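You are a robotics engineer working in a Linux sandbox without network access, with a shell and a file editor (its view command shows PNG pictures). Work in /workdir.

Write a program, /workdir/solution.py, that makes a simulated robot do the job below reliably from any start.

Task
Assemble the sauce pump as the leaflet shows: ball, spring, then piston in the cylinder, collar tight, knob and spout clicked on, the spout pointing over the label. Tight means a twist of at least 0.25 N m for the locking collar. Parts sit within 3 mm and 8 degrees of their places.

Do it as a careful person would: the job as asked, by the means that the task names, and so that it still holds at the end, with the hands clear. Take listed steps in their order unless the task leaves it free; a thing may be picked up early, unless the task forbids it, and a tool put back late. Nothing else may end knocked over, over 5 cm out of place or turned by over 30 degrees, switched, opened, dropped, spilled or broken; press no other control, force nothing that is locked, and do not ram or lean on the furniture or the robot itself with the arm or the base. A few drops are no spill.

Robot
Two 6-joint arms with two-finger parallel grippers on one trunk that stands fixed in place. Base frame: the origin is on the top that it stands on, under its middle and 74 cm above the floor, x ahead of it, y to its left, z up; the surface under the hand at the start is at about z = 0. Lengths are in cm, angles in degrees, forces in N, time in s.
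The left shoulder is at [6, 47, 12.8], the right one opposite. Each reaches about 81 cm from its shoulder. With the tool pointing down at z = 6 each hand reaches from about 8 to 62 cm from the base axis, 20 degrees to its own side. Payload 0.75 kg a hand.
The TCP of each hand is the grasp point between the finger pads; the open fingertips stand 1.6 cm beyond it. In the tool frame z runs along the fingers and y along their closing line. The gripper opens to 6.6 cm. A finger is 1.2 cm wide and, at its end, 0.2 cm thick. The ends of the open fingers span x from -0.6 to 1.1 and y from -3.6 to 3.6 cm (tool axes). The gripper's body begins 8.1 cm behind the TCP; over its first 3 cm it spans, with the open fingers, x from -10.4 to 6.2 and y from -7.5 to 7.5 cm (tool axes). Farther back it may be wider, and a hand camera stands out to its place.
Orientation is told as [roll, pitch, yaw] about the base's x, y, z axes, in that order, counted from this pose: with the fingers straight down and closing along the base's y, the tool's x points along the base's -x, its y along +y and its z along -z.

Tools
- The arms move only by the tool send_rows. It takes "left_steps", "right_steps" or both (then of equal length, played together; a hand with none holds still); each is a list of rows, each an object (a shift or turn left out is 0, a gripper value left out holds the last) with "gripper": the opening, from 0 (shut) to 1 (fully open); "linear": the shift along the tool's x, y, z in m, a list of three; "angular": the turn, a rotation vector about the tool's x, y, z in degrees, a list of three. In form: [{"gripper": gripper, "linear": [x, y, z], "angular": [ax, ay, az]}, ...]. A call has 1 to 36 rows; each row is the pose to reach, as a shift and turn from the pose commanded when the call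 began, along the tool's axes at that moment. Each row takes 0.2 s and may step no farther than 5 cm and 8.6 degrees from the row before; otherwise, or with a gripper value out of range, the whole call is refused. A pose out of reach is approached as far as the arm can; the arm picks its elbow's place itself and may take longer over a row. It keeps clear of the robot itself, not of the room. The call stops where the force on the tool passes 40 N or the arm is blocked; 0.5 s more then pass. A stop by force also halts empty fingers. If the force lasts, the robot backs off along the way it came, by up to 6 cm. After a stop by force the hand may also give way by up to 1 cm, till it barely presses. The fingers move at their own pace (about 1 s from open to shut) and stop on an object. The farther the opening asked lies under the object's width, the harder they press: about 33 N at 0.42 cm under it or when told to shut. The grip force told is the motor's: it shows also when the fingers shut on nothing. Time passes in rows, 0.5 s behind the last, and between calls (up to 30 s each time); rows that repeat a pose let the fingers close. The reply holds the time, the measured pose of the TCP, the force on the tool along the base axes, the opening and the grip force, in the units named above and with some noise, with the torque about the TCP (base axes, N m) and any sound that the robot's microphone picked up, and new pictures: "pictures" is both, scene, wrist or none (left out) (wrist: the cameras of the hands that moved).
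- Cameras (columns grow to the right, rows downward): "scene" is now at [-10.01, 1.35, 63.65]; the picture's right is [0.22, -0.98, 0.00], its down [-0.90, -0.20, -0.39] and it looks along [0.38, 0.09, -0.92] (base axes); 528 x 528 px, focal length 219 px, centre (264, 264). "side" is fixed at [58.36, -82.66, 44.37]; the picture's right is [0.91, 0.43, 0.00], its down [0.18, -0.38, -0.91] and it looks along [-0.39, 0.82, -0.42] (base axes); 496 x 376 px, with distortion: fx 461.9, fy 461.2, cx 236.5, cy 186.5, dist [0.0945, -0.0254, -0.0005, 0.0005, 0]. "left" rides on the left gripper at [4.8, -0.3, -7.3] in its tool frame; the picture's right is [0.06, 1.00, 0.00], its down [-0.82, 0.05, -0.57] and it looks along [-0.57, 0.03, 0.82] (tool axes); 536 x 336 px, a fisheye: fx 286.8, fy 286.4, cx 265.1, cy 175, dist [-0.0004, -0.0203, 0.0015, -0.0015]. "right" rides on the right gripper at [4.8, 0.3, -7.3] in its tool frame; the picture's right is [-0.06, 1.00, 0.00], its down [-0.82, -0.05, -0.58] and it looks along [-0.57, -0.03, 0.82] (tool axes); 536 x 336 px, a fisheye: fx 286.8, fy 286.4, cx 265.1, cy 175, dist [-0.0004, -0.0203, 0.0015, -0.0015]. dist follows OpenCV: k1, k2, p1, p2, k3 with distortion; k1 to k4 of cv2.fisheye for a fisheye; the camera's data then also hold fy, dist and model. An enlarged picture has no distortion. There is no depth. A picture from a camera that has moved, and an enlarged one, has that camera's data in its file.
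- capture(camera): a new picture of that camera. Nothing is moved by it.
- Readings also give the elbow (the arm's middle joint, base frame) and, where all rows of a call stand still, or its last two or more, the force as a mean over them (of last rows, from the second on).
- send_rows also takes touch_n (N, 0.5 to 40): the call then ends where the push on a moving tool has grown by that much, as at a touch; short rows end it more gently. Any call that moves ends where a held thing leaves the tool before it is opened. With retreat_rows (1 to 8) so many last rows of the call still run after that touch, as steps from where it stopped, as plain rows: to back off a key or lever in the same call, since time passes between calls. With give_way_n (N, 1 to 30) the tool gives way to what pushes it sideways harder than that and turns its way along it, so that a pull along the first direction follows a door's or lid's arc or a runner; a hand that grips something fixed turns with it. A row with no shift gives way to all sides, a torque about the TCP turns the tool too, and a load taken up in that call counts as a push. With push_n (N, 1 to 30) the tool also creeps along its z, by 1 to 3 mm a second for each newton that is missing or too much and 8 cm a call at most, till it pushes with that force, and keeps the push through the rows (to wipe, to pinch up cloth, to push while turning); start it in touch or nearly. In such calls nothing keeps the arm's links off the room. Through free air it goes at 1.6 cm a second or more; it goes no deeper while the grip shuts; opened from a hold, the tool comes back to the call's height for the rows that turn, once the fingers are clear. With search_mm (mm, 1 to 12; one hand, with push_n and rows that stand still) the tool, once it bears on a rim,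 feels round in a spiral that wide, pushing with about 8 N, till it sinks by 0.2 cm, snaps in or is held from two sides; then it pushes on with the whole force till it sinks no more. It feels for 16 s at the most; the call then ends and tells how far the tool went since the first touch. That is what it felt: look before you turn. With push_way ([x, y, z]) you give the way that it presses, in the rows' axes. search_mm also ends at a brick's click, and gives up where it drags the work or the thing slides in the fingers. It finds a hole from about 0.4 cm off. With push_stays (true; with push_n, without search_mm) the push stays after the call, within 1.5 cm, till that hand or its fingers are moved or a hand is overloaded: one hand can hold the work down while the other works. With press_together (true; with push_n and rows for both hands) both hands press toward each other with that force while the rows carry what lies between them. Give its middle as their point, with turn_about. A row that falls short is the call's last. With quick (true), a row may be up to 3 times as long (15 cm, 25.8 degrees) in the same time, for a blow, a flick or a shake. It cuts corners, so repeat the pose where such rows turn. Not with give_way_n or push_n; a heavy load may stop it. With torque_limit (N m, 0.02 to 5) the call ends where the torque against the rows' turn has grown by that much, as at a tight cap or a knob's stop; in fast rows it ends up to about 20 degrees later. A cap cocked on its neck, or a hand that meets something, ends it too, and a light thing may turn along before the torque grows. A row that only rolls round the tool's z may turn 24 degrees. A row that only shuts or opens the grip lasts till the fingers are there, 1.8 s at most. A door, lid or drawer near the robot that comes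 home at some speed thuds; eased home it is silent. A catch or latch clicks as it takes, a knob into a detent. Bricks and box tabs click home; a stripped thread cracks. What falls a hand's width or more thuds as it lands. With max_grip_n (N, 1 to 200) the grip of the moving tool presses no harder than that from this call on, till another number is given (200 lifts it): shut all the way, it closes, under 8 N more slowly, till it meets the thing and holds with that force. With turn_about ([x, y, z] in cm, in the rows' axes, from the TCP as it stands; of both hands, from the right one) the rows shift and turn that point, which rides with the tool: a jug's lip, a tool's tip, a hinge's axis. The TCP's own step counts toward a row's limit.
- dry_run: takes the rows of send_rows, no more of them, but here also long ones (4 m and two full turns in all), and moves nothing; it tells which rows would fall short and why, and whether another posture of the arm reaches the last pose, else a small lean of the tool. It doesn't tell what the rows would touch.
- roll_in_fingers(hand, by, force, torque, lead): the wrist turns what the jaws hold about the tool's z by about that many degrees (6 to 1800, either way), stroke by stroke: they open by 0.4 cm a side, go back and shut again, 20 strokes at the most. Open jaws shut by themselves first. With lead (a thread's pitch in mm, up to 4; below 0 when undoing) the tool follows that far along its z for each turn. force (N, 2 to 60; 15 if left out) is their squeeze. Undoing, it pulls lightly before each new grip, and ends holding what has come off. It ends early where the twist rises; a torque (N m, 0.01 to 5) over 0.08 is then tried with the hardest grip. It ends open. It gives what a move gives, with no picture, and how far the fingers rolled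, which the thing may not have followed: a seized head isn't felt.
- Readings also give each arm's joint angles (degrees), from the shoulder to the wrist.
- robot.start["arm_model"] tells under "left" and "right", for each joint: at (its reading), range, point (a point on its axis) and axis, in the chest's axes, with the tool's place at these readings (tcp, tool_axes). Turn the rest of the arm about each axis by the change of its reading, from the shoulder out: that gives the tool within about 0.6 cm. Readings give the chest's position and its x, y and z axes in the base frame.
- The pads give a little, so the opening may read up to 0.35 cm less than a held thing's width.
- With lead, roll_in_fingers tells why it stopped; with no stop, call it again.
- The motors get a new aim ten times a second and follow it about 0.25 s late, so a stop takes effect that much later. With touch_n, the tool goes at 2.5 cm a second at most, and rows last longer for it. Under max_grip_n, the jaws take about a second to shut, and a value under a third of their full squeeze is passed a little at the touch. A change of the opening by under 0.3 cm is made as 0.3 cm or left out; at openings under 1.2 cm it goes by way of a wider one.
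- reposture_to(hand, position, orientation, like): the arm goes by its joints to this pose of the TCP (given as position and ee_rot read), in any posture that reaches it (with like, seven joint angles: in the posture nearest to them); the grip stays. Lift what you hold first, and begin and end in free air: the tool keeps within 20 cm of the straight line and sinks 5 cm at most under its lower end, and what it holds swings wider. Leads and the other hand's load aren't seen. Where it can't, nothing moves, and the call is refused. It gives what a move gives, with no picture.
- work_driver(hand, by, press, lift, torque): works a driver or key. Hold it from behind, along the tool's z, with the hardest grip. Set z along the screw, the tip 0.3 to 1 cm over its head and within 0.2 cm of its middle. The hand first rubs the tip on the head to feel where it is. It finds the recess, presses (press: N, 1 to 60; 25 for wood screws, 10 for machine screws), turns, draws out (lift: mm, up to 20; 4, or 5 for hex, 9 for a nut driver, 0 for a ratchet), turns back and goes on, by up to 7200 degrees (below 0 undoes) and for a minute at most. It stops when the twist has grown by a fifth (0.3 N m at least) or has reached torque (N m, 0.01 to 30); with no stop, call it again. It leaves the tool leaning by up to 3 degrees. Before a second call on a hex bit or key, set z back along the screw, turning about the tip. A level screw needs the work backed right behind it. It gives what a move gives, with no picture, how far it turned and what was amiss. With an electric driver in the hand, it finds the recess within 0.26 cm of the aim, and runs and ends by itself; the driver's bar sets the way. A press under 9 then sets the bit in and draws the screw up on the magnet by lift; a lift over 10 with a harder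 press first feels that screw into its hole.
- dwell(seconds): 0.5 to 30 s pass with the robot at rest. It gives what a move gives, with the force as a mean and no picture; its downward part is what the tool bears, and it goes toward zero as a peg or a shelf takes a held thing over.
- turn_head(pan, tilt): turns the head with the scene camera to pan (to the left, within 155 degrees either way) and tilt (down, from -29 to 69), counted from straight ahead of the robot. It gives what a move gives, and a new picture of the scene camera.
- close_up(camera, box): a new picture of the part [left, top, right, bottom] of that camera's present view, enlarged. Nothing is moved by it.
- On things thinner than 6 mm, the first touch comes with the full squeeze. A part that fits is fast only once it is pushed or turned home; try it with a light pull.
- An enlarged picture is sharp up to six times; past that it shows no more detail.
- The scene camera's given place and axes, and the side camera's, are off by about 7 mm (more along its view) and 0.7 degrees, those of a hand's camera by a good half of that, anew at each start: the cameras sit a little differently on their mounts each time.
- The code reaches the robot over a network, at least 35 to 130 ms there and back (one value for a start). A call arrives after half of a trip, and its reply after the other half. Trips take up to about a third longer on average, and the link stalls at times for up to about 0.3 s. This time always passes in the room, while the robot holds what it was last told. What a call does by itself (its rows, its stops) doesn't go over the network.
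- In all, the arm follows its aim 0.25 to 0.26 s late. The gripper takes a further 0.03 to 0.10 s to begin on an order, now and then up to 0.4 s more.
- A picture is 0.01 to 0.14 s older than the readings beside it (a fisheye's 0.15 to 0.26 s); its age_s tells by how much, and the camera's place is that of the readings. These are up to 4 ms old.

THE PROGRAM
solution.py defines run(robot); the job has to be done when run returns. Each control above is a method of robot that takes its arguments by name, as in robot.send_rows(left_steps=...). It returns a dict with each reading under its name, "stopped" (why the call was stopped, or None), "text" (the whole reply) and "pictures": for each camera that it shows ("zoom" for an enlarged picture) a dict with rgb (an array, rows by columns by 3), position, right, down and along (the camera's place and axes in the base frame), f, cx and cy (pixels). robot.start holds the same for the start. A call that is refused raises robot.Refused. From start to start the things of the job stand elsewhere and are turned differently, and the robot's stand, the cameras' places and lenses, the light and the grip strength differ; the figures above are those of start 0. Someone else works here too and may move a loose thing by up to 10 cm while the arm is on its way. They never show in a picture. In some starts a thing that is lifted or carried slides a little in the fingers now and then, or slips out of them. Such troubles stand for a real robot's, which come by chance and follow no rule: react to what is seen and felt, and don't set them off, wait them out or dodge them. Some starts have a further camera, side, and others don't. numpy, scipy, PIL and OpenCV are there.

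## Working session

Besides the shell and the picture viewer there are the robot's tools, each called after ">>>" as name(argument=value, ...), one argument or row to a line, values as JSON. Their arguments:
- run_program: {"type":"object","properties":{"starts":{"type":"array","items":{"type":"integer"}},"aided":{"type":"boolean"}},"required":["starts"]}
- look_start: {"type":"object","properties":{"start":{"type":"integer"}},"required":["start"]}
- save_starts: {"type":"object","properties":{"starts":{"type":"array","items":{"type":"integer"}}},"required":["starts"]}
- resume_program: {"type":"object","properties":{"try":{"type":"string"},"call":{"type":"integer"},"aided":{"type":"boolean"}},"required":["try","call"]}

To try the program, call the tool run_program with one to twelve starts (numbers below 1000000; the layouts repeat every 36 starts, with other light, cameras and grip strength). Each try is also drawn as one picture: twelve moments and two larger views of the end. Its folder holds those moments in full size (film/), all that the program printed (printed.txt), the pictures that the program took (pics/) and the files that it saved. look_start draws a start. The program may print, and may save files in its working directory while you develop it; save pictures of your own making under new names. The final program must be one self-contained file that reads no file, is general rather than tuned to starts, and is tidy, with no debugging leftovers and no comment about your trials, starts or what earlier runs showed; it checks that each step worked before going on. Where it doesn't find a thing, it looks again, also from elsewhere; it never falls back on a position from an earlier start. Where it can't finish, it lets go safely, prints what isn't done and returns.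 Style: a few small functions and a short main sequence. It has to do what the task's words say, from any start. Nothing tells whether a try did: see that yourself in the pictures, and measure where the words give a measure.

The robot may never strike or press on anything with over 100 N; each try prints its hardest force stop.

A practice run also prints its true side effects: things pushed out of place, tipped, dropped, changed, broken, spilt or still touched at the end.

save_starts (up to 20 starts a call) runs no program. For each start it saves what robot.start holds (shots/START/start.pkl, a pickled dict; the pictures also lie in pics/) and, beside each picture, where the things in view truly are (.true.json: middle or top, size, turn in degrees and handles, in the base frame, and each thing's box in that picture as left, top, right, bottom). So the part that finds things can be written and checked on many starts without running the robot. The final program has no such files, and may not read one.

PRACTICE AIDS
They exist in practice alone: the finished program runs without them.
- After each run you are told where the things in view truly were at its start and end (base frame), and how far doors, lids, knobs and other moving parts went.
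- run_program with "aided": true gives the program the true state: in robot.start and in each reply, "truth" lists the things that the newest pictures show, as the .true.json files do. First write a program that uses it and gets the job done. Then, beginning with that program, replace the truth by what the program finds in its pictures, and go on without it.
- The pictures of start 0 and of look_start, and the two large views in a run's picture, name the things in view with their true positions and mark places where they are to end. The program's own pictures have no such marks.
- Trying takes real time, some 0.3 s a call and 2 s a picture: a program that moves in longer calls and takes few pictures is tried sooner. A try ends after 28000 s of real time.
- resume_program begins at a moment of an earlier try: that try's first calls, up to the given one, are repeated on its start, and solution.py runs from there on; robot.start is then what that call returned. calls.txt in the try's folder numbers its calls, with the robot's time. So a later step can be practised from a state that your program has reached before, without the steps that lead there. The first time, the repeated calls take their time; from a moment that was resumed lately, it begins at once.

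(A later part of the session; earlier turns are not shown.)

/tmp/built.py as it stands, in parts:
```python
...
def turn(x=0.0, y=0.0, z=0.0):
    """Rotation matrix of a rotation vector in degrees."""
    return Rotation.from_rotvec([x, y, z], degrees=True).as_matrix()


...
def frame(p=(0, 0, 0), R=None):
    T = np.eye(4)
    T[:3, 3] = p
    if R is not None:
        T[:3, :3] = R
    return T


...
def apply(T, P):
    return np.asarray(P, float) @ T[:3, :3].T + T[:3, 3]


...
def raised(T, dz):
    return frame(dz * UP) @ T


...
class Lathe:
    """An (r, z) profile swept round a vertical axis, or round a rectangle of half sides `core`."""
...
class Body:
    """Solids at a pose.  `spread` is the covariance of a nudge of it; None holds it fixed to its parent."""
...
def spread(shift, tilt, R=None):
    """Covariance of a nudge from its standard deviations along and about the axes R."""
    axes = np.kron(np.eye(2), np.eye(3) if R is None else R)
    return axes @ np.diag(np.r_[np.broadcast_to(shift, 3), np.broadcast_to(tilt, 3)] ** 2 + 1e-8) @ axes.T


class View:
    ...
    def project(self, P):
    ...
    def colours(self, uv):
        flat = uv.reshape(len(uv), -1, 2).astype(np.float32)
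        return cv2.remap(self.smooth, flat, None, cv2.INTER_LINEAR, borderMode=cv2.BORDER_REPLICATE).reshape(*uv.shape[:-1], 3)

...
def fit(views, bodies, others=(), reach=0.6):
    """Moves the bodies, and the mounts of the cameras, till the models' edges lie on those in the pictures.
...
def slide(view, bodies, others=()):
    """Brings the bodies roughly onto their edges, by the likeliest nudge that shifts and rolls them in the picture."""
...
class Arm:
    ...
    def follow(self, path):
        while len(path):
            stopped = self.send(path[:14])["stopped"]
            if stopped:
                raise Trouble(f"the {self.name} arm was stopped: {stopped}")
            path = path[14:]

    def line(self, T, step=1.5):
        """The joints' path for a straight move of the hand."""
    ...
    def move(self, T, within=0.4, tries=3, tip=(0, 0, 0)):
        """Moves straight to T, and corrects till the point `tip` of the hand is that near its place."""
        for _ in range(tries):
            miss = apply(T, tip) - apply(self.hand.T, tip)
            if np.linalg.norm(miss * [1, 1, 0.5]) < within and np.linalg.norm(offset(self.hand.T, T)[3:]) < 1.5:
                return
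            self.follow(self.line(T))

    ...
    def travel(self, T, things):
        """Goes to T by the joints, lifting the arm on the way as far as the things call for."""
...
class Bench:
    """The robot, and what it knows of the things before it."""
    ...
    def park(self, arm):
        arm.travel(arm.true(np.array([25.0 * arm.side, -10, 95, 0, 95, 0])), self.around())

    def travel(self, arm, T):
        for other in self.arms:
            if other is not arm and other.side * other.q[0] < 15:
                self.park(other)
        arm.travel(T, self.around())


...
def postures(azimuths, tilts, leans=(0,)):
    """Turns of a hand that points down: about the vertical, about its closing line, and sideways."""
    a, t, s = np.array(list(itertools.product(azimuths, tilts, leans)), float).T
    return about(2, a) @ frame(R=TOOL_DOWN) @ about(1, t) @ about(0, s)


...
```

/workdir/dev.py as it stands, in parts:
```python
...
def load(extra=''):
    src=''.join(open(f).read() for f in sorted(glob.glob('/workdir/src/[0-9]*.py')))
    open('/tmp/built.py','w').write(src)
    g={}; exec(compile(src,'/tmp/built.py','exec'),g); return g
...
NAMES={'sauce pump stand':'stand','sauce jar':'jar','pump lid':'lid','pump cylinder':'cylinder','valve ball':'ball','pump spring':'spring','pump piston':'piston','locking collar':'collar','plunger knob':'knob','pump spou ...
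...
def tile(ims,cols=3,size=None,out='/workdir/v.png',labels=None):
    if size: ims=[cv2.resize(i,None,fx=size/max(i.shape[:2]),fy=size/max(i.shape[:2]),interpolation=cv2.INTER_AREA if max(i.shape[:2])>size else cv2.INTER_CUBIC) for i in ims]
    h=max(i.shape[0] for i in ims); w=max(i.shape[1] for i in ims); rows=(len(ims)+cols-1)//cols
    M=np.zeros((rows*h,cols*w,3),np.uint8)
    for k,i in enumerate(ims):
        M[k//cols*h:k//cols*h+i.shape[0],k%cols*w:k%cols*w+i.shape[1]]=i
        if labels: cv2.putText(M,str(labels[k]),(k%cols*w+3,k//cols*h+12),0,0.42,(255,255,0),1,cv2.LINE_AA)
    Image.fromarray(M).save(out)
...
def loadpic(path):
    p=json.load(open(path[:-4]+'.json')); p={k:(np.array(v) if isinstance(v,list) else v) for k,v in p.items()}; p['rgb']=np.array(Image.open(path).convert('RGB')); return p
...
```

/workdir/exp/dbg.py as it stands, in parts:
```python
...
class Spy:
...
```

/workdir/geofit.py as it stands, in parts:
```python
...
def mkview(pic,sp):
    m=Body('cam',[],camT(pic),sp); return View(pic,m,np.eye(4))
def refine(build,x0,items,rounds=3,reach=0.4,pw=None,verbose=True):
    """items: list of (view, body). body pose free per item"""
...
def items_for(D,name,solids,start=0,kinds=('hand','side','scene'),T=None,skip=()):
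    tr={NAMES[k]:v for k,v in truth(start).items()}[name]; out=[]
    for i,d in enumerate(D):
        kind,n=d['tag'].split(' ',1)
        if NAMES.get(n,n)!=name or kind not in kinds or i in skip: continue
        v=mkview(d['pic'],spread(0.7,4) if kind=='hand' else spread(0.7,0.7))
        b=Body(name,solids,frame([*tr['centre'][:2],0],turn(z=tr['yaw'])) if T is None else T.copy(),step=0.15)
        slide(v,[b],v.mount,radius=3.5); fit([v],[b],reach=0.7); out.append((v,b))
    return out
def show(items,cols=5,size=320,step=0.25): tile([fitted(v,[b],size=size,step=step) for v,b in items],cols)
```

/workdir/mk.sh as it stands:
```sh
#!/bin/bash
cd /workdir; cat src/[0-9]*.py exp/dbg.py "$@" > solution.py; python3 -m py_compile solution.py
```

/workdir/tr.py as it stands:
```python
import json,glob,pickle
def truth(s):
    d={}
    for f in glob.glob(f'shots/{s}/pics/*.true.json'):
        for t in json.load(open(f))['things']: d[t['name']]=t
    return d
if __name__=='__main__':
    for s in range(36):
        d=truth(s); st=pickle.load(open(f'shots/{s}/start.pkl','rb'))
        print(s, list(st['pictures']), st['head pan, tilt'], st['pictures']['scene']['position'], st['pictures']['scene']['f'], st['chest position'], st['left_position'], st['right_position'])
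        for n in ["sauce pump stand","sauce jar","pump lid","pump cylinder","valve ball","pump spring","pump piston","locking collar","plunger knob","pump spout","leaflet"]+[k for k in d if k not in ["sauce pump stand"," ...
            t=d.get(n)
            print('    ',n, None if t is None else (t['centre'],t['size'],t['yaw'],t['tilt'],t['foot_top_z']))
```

View /workdir/v.png

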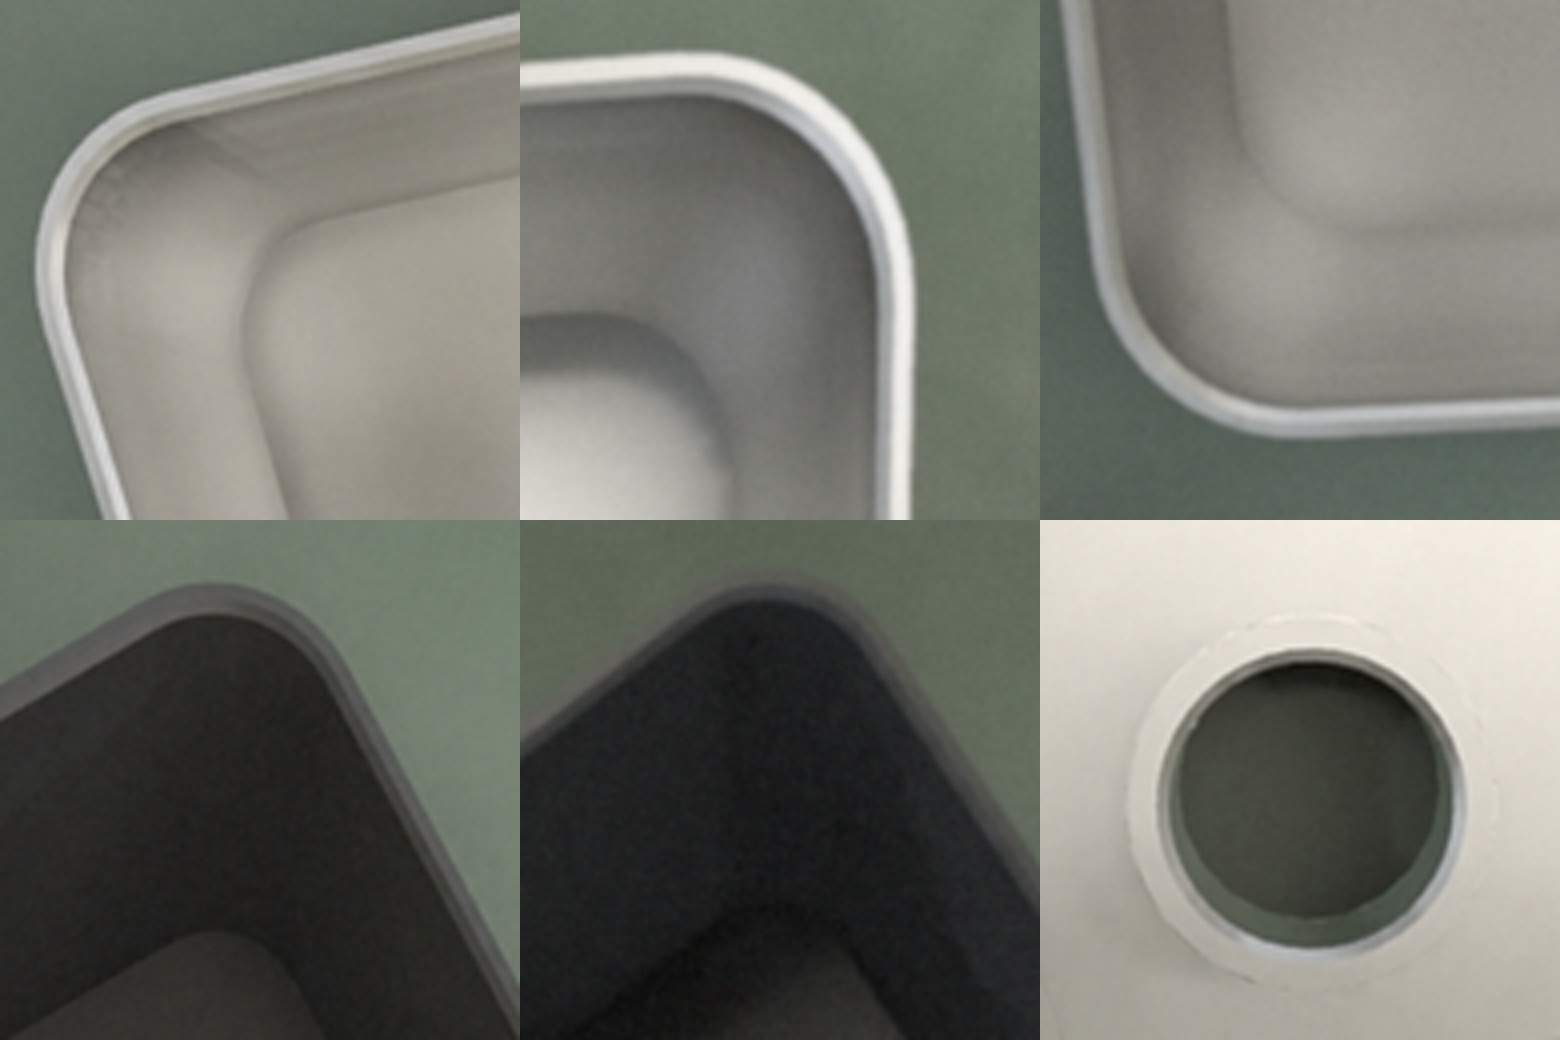

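```bash
cd /workdir; sed -i 's/slide(v,\[b\],v.mount,radius=3.5)/slide(v,[b])/' geofit.py; cat > g10.py <<'E'
from geofit import *
tr7={NAMES[k]:v for k,v in truth(7).items() if k in NAMES}
def items(n,sol):
    it=[]
    pics=[(7,loadpic(f'runs/013_start7/pics/{k}_zoom.png')) for k in (('020','041') if n=='stand' else ('023','045') if n=='jar' else ('015',))]
    for st in (3,7):
        K=pickle.load(open(f'runs/008_start{st}/kin.pkl','rb'))
        pics+=[(st,d['pic']) for d in K['D'] if NAMES.get(d['tag'][5:])==n][:14:2]
    for st,p in pics:
        t={NAMES[k]:v for k,v in truth(st).items() if k in NAMES}[n]
        v=mkview(p,spread(0.8,3)); b=Body(n,sol,frame([*t['centre'][:2],0],turn(z=t['yaw'])),step=0.25)
        slide(v,[b]); fit([v],[b],reach=0.9); fit([v],[b],reach=0.4)
        if b.match>0.3 and b.seen>150: it.append((v,b))
    print([round(b.match,2) for v,b in it]); return it
def stand(R=2.0,ri=1.7,rf=1.85,zc=8.35,z1=1.48,z0=0.3):
    return [Lathe([(0,0),(1.8,0),(1.8,z0),(R,z0),(R,z1),(R,8.5),(rf,8.5),(ri,zc),(ri,1.5),(0,1.5)],core=(5.4-R,7.2-R),rims=[3,4,5,6,7])]
it=items('stand',stand()); refine(stand,dict(R=2.0,ri=1.7,rf=1.85,zc=8.35,z1=1.48,z0=0.3),it,6,reach=0.3); out=it[:8]
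def jar(R=1.65,ri=1.35,rf=1.5,zc=8.45,z1=0.4):
    return [Lathe([(0,0),(R-0.25,0),(R,z1),(R,8.6),(rf,8.6),(ri,zc),(ri,0.3),(0,0.3)],core=(5-R,6.8-R),rims=[2,3,4,5])]
it=items('jar',jar()); refine(jar,dict(R=1.65,ri=1.35,rf=1.5,zc=8.45,z1=0.4),it,6,reach=0.3); out+=it[:8]
show(out,4,420,0.4)
E
python3 g10.py
```

```text
[0.35, 0.37, 0.47, 0.4, 0.47, 0.47, 0.49, 0.53, 0.55, 0.58, 0.48, 0.51, 0.52, 0.39, 0.39, 0.39]
5 mad px 0.25 R=2.050(0.004) ri=1.790(0.004) rf=1.873(0.004) zc=8.316(0.002) z1=1.402(0.011) z0=0.280(0.009)
match [0.37, 0.37, 0.48, 0.45, 0.49, 0.48, 0.5, 0.53, 0.56, 0.58, 0.48, 0.52, 0.52, 0.4, 0.41, 0.4]
[0.31, 0.34, 0.32, 0.41, 0.38, 0.38, 0.5, 0.52, 0.35, 0.34, 0.43, 0.39]
5 mad px 0.22 R=1.636(0.004) ri=1.390(0.004) rf=1.389(0.004) zc=8.580(0.002) z1=0.438(0.008)
match [0.49, 0.43, 0.4, 0.51, 0.45, 0.51, 0.58, 0.57, 0.44, 0.39, 0.53, 0.51]
```

View /workdir/v.png

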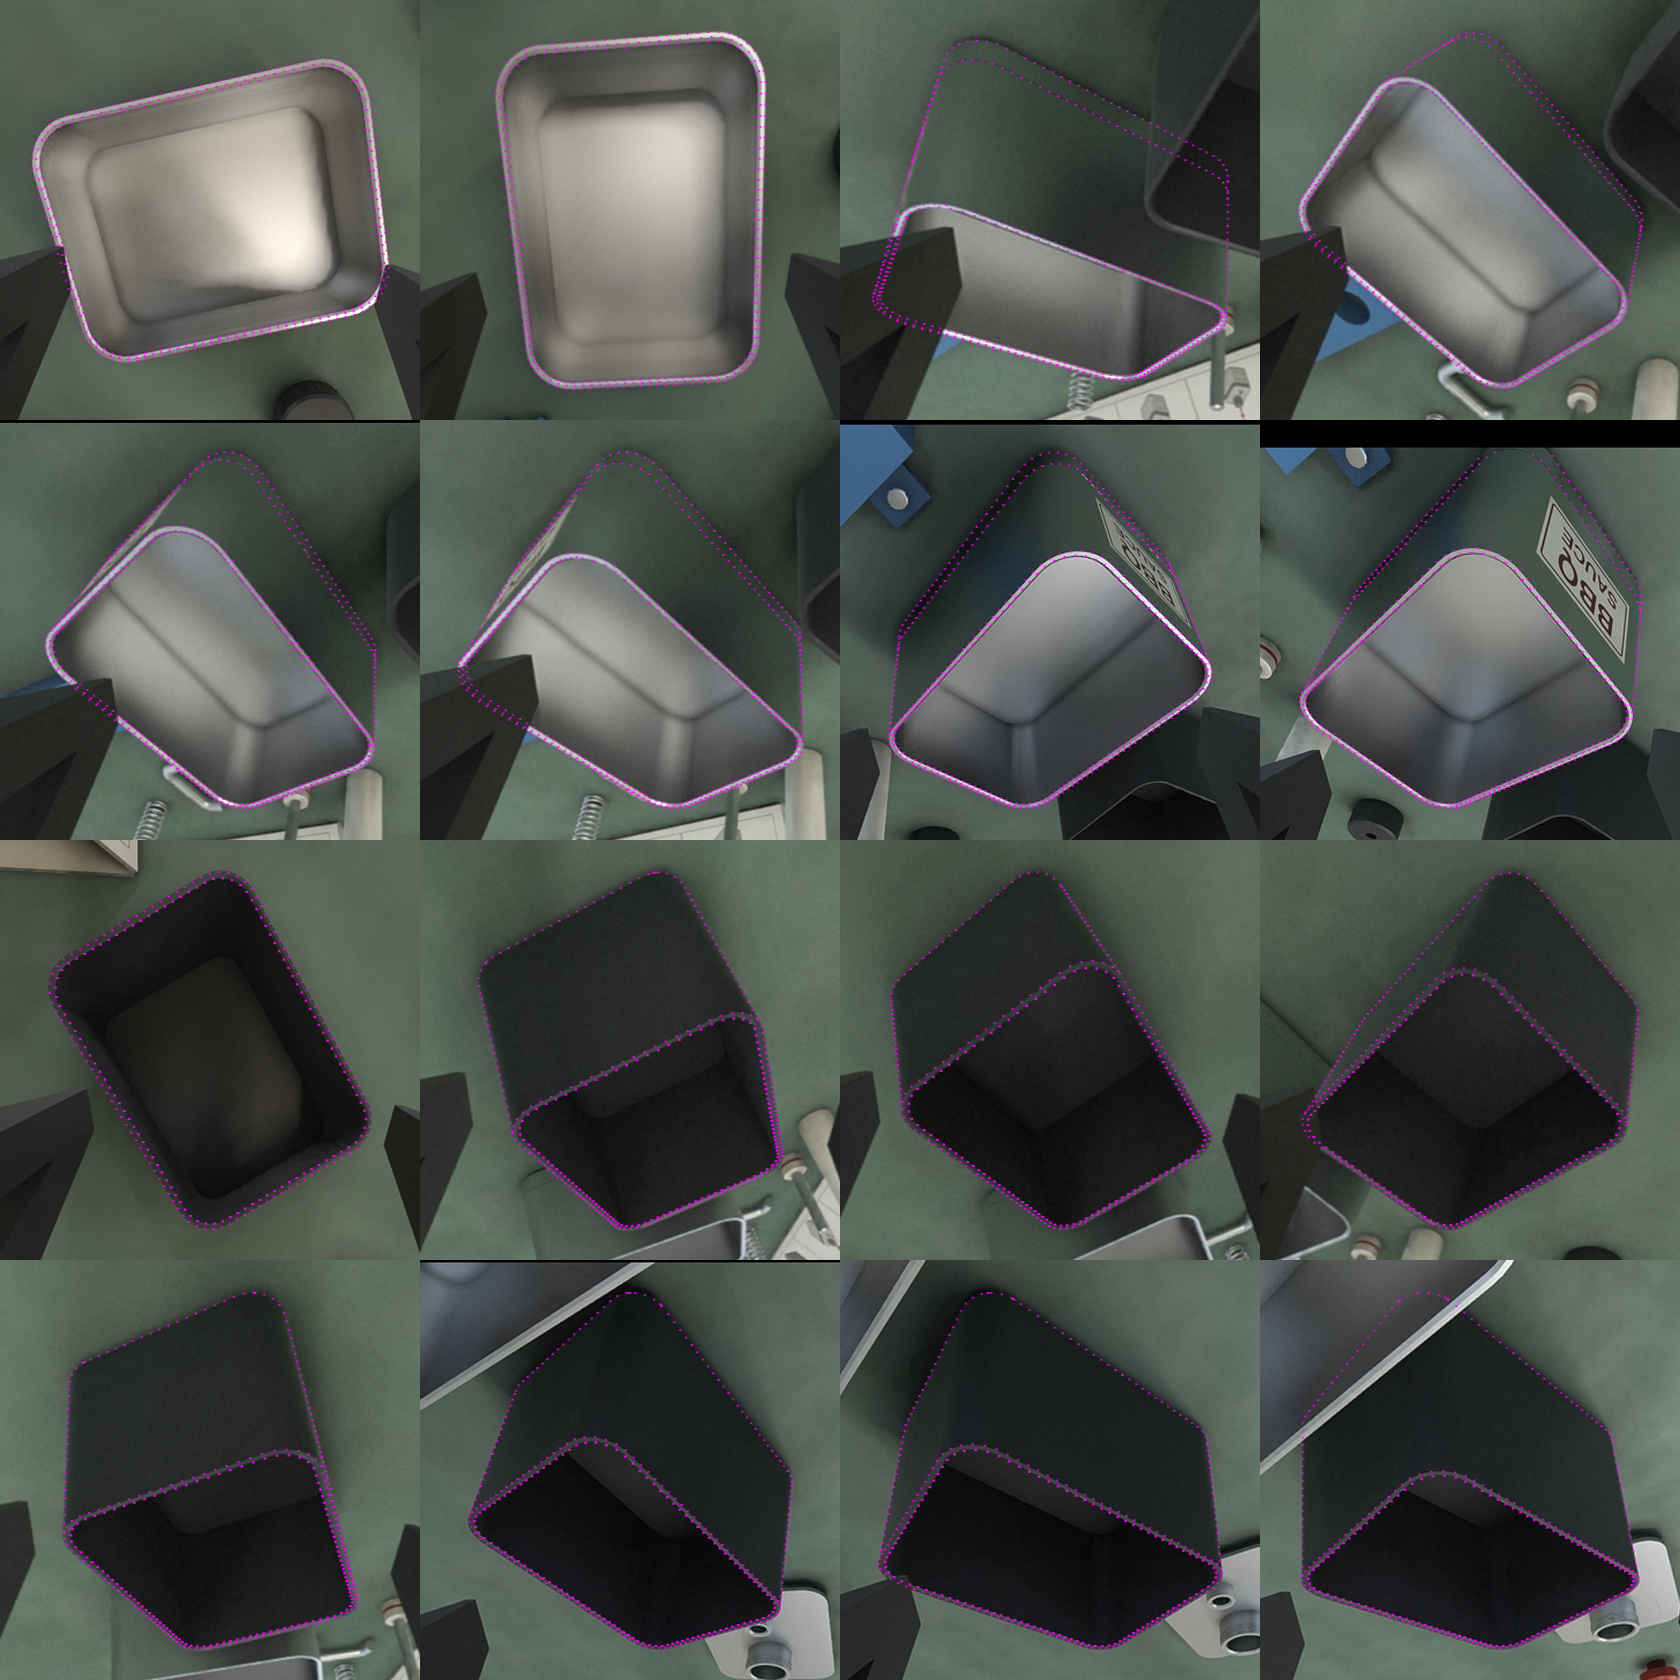

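```bash
cd /workdir; cat > g11.py <<'E'
from geofit import *
T7={NAMES[k]:v for k,v in truth(7).items() if k in NAMES}
ims=[]
for n,k,a,b,H,R in (('stand','020',5.4,7.2,8.5,2.0),('stand','041',5.4,7.2,8.5,2.0),('jar','023',5,6.8,8.6,1.65),('jar','045',5,6.8,8.6,1.65)):
    p=loadpic(f'runs/013_start7/pics/{k}_zoom.png'); t=T7[n]
    sol=[Lathe([(0,H-0.1),(R-0.1,H-0.1),(R,H),(0,H)],core=(a-R,b-R),rims=[2])]
    v=mkview(p,spread(0.8,2)); B=Body(n,sol,frame([*t['centre'][:2],0],turn(z=t['yaw'])),step=0.25)
    g=p['rgb'].astype(float); g=g[...,1]-(g[...,0]+g[...,2])/2; keep=v.smooth
    v.smooth=cv2.GaussianBlur(np.repeat((g*6+60)[...,None],3,2).astype(np.float32),(0,0),1.0)
    slide(v,[B]); fit([v],[B],reach=0.9); fit([v],[B],reach=0.3); print(n,B.match)
    v.smooth=p['rgb'].astype(np.float32)
    d=np.arange(-0.7,0.3,0.01); im=np.zeros((330,800,3),np.uint8)
    for x in np.arange(-0.7,0.3,0.1): cv2.line(im,(int((x+0.7)*800),0),(int((x+0.7)*800),330),(60,60,60) if abs(x)>0.01 else (150,150,150))
    for (ax,sg),col in zip(((0,1),(0,-1),(1,1),(1,-1)),((255,0,0),(255,150,0),(0,255,0),(0,150,255))):
        s=np.linspace(-2.5,2.5,60); P=np.zeros((len(d),60,3)); P[...,2]=H; P[...,ax]=sg*((a,b)[ax]+d[:,None]); P[...,1-ax]=s
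        c=v.colours(v.project(apply(B.T,P))).mean(1).mean(1)
        cv2.polylines(im,[np.c_[(d+0.7)*800,325-c*(1.3 if n=='stand' else 2.6)].astype(np.int32)],False,col,1,cv2.LINE_AA)
    ims.append(im)
tile(ims,2)
E
python3 g11.py
```

```text
stand 0.36951134042485206
stand 0.28687070839042056
jar 0.4671168192633286
jar 0.36396968104260125
```

View /workdir/v.png

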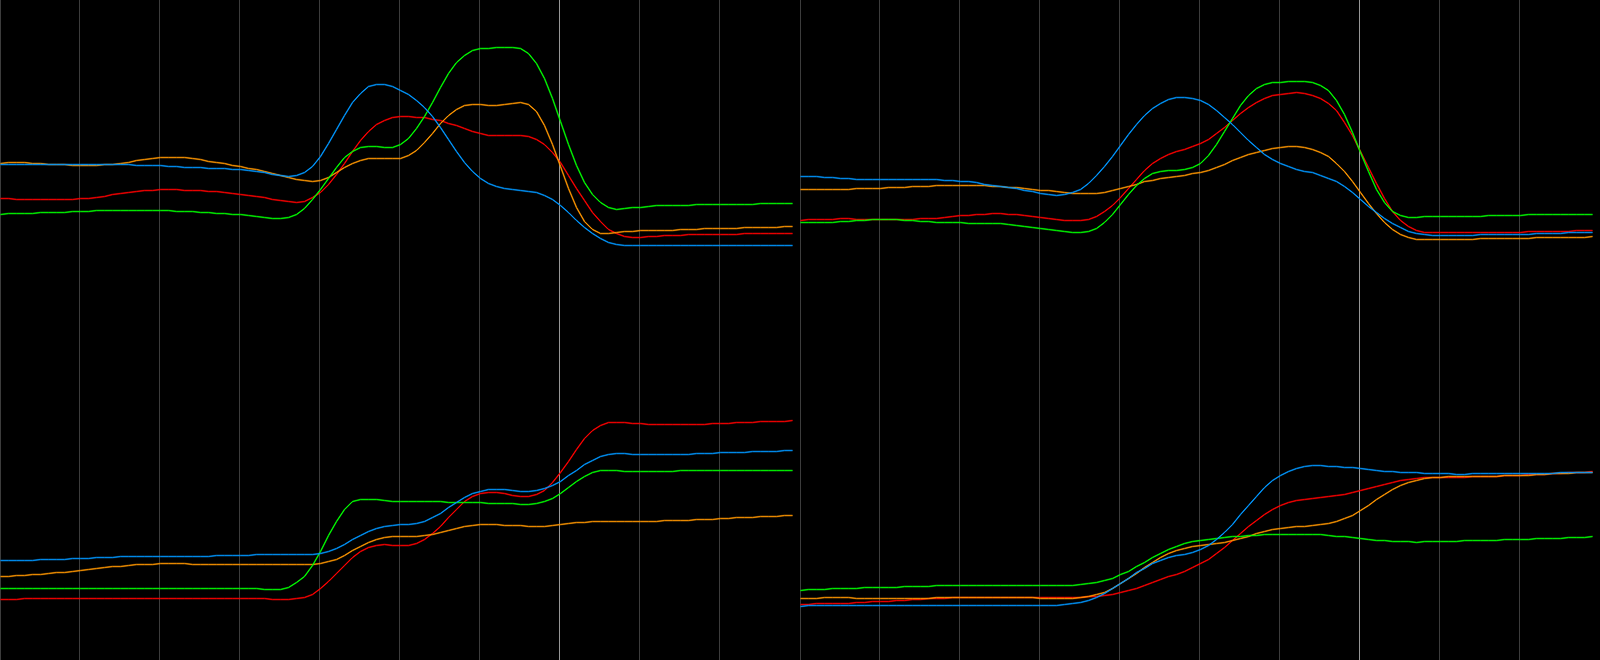

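```bash
cd /workdir; cat > exp/m2.py <<'E'
def run(robot):
    robot=Spy(robot); bench=Bench(robot); arm=bench.arms[1]; bench.park(bench.arms[0])
    rng=np.random.default_rng(0); R={}
    for rep in range(3):
        T=(frame([(28,-5,18),(33,-15,20),(24,2,22)][rep])@postures([(40,20,90)[rep]],[(-10,0,-20)[rep]]))[0]
        arm.travel(raised(T,5),[])
        for step in (0.08,0.2,1.5):
            arm.move(frame((2,1,5))@T)
            for h in (2.5,1.5,0.8,0.4,0,-0.4,-0.8):
                arm.follow(arm.line(raised(T,h),step if h<2 else 0.5)); R.setdefault((step,h),[]).append(apply(arm.hand.T,(0,0,4))-apply(raised(T,h),(0,0,4)))
    for k,v in R.items(): print(k,' '.join(str(a) for a in v))
E
./mk.sh exp/m2.py
```

```text
(no output)
```

>>> run_program(
  starts=[7,13],
  aided=true,
)

```text
start 7: the program ran to its end; ended at 133 s after 84 calls; force stops 0; side effects: none; picture: runs/014_start7/film.png
truly, at the start (base frame, cm): sauce pump stand middle [20.3, -3.0, 4.3], turned 60.0 degrees; sauce jar middle [43.8, 1.8, 4.3], turned -148.0 degrees; pump lid middle [26.3, 29.4, 1.6], turned -68.0 degrees; pump cylinder middle [14.6, -20.0, 5.4], turned 53.0 degrees; valve ball middle [28.5, -28.0, 2.8], turned -90.0 degrees; pump spring middle [38.3, -16.6, 2.4], turned -155.0 degrees; pump piston middle [41.8, -21.2, 3.9], turned 18.0 degrees; locking collar middle [24.3, 11.0, 1.4], turned -166.0 degrees; plunger knob middle [34.3, 17.0, 1.4], turned -161.0 degrees; pump spout middle [20.5, -31.6, 0.9], turned -20.0 degrees; leaflet middle [58.8, -31.1, 13.3], turned -89.0 degrees
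truly, at the end (base frame, cm): sauce pump stand middle [20.3, -3.0, 4.3], turned 60.0 degrees; sauce jar middle [43.8, 1.8, 4.3], turned -148.0 degrees; pump lid middle [26.3, 29.4, 1.6], turned -68.0 degrees; pump cylinder middle [14.6, -20.0, 5.4], turned 53.0 degrees; valve ball middle [28.5, -28.0, 2.8], turned -90.0 degrees; pump spring middle [38.3, -16.6, 2.4], turned -155.0 degrees; pump piston middle [41.8, -21.2, 3.9], turned 18.0 degrees; locking collar middle [24.3, 11.0, 1.4], turned -166.0 degrees; plunger knob middle [34.3, 17.0, 1.4], turned -161.0 degrees; pump spout middle [20.5, -31.6, 0.9], turned -20.0 degrees; tined rotor middle [31.0, 85.5, 6.1], turned -90.0 degrees
(0.08, 2.5) [ 0.2  -0.02 -0.53] [ 0.18 -0.06 -0.84] [ 0.3   0.2  -0.98]
(0.08, 1.5) [-0.02 -0.02 -0.03] [0.02 0.03 0.11] [-0.02 -0.06  0.06]
(0.08, 0.8) [-0.11  0.02  0.27] [-0.09  0.08 -0.1 ] [-0.05  0.03  0.01]
(0.08, 0.4) [ 0.07 -0.02  0.31] [-0.05 -0.02  0.05] [-0.13 -0.01  0.02]
(0.08, 0) [ 0.06 -0.04  0.33] [-0.02 -0.    0.02] [-0.17 -0.14  0.34]
(0.08, -0.4) [ 0.04 -0.04 -0.06] [ 0.09 -0.09  0.29] [0.09 0.09 0.77]
(0.08, -0.8) [-0.05  0.06  0.07] [-0.05 -0.03  0.37] [ 0.15 -0.07 -0.16]
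(0.2, 2.5) [ 0.23 -0.01 -0.68] [ 0.04  0.05 -0.53] [ 0.2   0.05 -0.83]
(0.2, 1.5) [ 0.05 -0.06 -0.  ] [-0.01  0.12 -0.01] [ 0.08 -0.1  -0.05]
(0.2, 0.8) [0.02 0.06 0.28] [-0.08  0.05 -0.01] [-0.12 -0.05  0.02]
(0.2, 0.4) [-0.07  0.02 -0.03] [-0.07 -0.05  0.39] [-0.19 -0.01  0.13]
(0.2, 0) [-0.09 -0.01  0.32] [ 0.1  -0.01  0.39] [ 0.19 -0.05  0.37]
(0.2, -0.4) [-0.08  0.02  0.26] [ 0.05 -0.06  0.04] [0.12 0.05 0.3 ]
(0.2, -0.8) [0.05 0.06 0.13] [ 0.   -0.   -0.01] [-0.07  0.03  0.26]
(1.5, 2.5) [ 0.21  0.08 -0.7 ] [ 0.15 -0.   -0.49] [ 0.09  0.08 -0.89]
(1.5, 1.5) [ 0.04 -0.01 -0.06] [ 0.04 -0.1   0.01] [-0.08 -0.03  0.  ]
(1.5, 0.8) [-0.12  0.    0.06] [-0.12  0.12  0.2 ] [-0.15  0.04  0.13]
(1.5, 0.4) [-0.04 -0.05  0.4 ] [-0.06  0.02  0.1 ] [-0.05  0.03 -0.02]
(1.5, 0) [0.06 0.1  0.39] [0.01 0.   0.21] [0.01 0.06 0.05]
(1.5, -0.4) [ 0.1  -0.05  0.23] [-0.02 -0.05  0.12] [-0.05 -0.09  0.12]
(1.5, -0.8) [-0.07 -0.04 -0.  ] [ 0.04 -0.05  0.21] [ 0.12 -0.11  0.06]

start 13: the program ran to its end; ended at 136 s after 83 calls; force stops 0; side effects: none; picture: runs/014_start13/film.png
truly, at the start (base frame, cm): sauce pump stand middle [14.8, 1.0, 4.3], turned 179.0 degrees; sauce jar middle [14.2, 19.4, 4.3], turned -72.0 degrees; pump lid middle [35.4, 16.9, 1.6], turned -64.0 degrees; pump cylinder middle [41.5, -0.8, 5.4], turned 30.0 degrees; valve ball middle [23.5, -23.0, 2.8], turned -90.0 degrees; pump spring middle [25.4, -5.4, 2.4], turned -15.0 degrees; pump piston middle [32.6, -34.3, 3.9], turned 91.0 degrees; locking collar middle [23.0, 37.2, 1.4], turned -75.0 degrees; plunger knob middle [38.8, 34.2, 1.4], turned 98.0 degrees; pump spout middle [31.6, -25.1, 0.9], turned -27.0 degrees; leaflet middle [52.1, -29.4, 13.3], turned -96.0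 degrees
truly, at the end (base frame, cm): sauce pump stand middle [14.8, 1.0, 4.3], turned 179.0 degrees; sauce jar middle [14.2, 19.4, 4.3], turned -72.0 degrees; pump lid middle [35.4, 16.9, 1.6], turned -64.0 degrees; pump cylinder middle [41.5, -0.8, 5.4], turned 30.0 degrees; valve ball middle [23.5, -23.0, 2.8], turned -90.0 degrees; pump spring middle [25.4, -5.4, 2.4], turned -15.0 degrees; pump piston middle [32.6, -34.3, 3.9], turned 91.0 degrees; locking collar middle [23.0, 37.2, 1.4], turned -75.0 degrees; plunger knob middle [38.8, 34.2, 1.4], turned 98.0 degrees; pump spout middle [31.6, -25.1, 0.9], turned -27.0 degrees; tined rotor middle [26.0, 90.5, 6.1], turned -90.0 degrees; leaflet middle [52.1, -29.4, 13.3], turned -96.0 degrees
(0.08, 2.5) [ 0.17  0.03 -0.71] [ 0.23  0.14 -0.62] [ 0.45  0.16 -0.95]
(0.08, 1.5) [ 0.01 -0.02 -0.03] [-0.04  0.04 -0.09] [-0.1   0.05  0.04]
(0.08, 0.8) [-0.06  0.05  0.12] [-0.06  0.09  0.12] [-0.08  0.03 -0.01]
(0.08, 0.4) [-0.06 -0.    0.04] [ 0.04 -0.03  0.29] [-0.09  0.01 -0.04]
(0.08, 0) [-0.01 -0.06  0.15] [-0.05 -0.08  0.25] [-0.02  0.01  0.33]
(0.08, -0.4) [-0.03  0.    0.5 ] [-0.12 -0.03  0.41] [0.04 0.03 0.09]
(0.08, -0.8) [-0.02  0.02  0.03] [-0.03  0.07  0.26] [ 0.12 -0.03  0.17]
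(0.2, 2.5) [ 0.12  0.03 -0.73] [ 0.03  0.04 -0.23] [ 0.16  0.11 -0.85]
(0.2, 1.5) [-0.05 -0.05  0.02] [-0.05  0.03  0.1 ] [-0.05 -0.01  0.12]
(0.2, 0.8) [-0.    0.07  0.26] [0.01 0.08 0.14] [-0.05 -0.06 -0.1 ]
(0.2, 0.4) [-0.05 -0.08 -0.1 ] [-0.07  0.02  0.08] [ 0.02  0.02 -0.  ]
(0.2, 0) [-0.01  0.    0.18] [-0.09 -0.03  0.12] [0.02 0.08 0.3 ]
(0.2, -0.4) [-0.    0.02  0.45] [ 0.02 -0.02  0.08] [-0.17 -0.01  0.24]
(0.2, -0.8) [0.   0.03 0.18] [ 0.03 -0.    0.21] [-0.07 -0.12  0.24]
(1.5, 2.5) [ 0.18  0.22 -0.66] [ 0.13  0.02 -0.6 ] [ 0.2  -0.03 -0.75]
(1.5, 1.5) [ 0.1  -0.05 -0.01] [ 0.01 -0.02  0.09] [-0.09  0.02  0.02]
(1.5, 0.8) [ 0.1  -0.02  0.19] [0.07 0.12 0.12] [0.01 0.06 0.  ]
(1.5, 0.4) [-0.03  0.02 -0.04] [-0.01  0.04  0.07] [ 0.07 -0.02  0.19]
(1.5, 0) [-0.19  0.06  0.21] [-0.07 -0.04  0.04] [ 0.1   0.01 -0.21]
(1.5, -0.4) [0.11 0.04 0.49] [-0.02  0.02  0.27] [-0.13  0.05 -0.03]
(1.5, -0.8) [ 0.08 -0.11  0.18] [-0.03 -0.01 -0.03] [-0.1   0.02  0.21]
```

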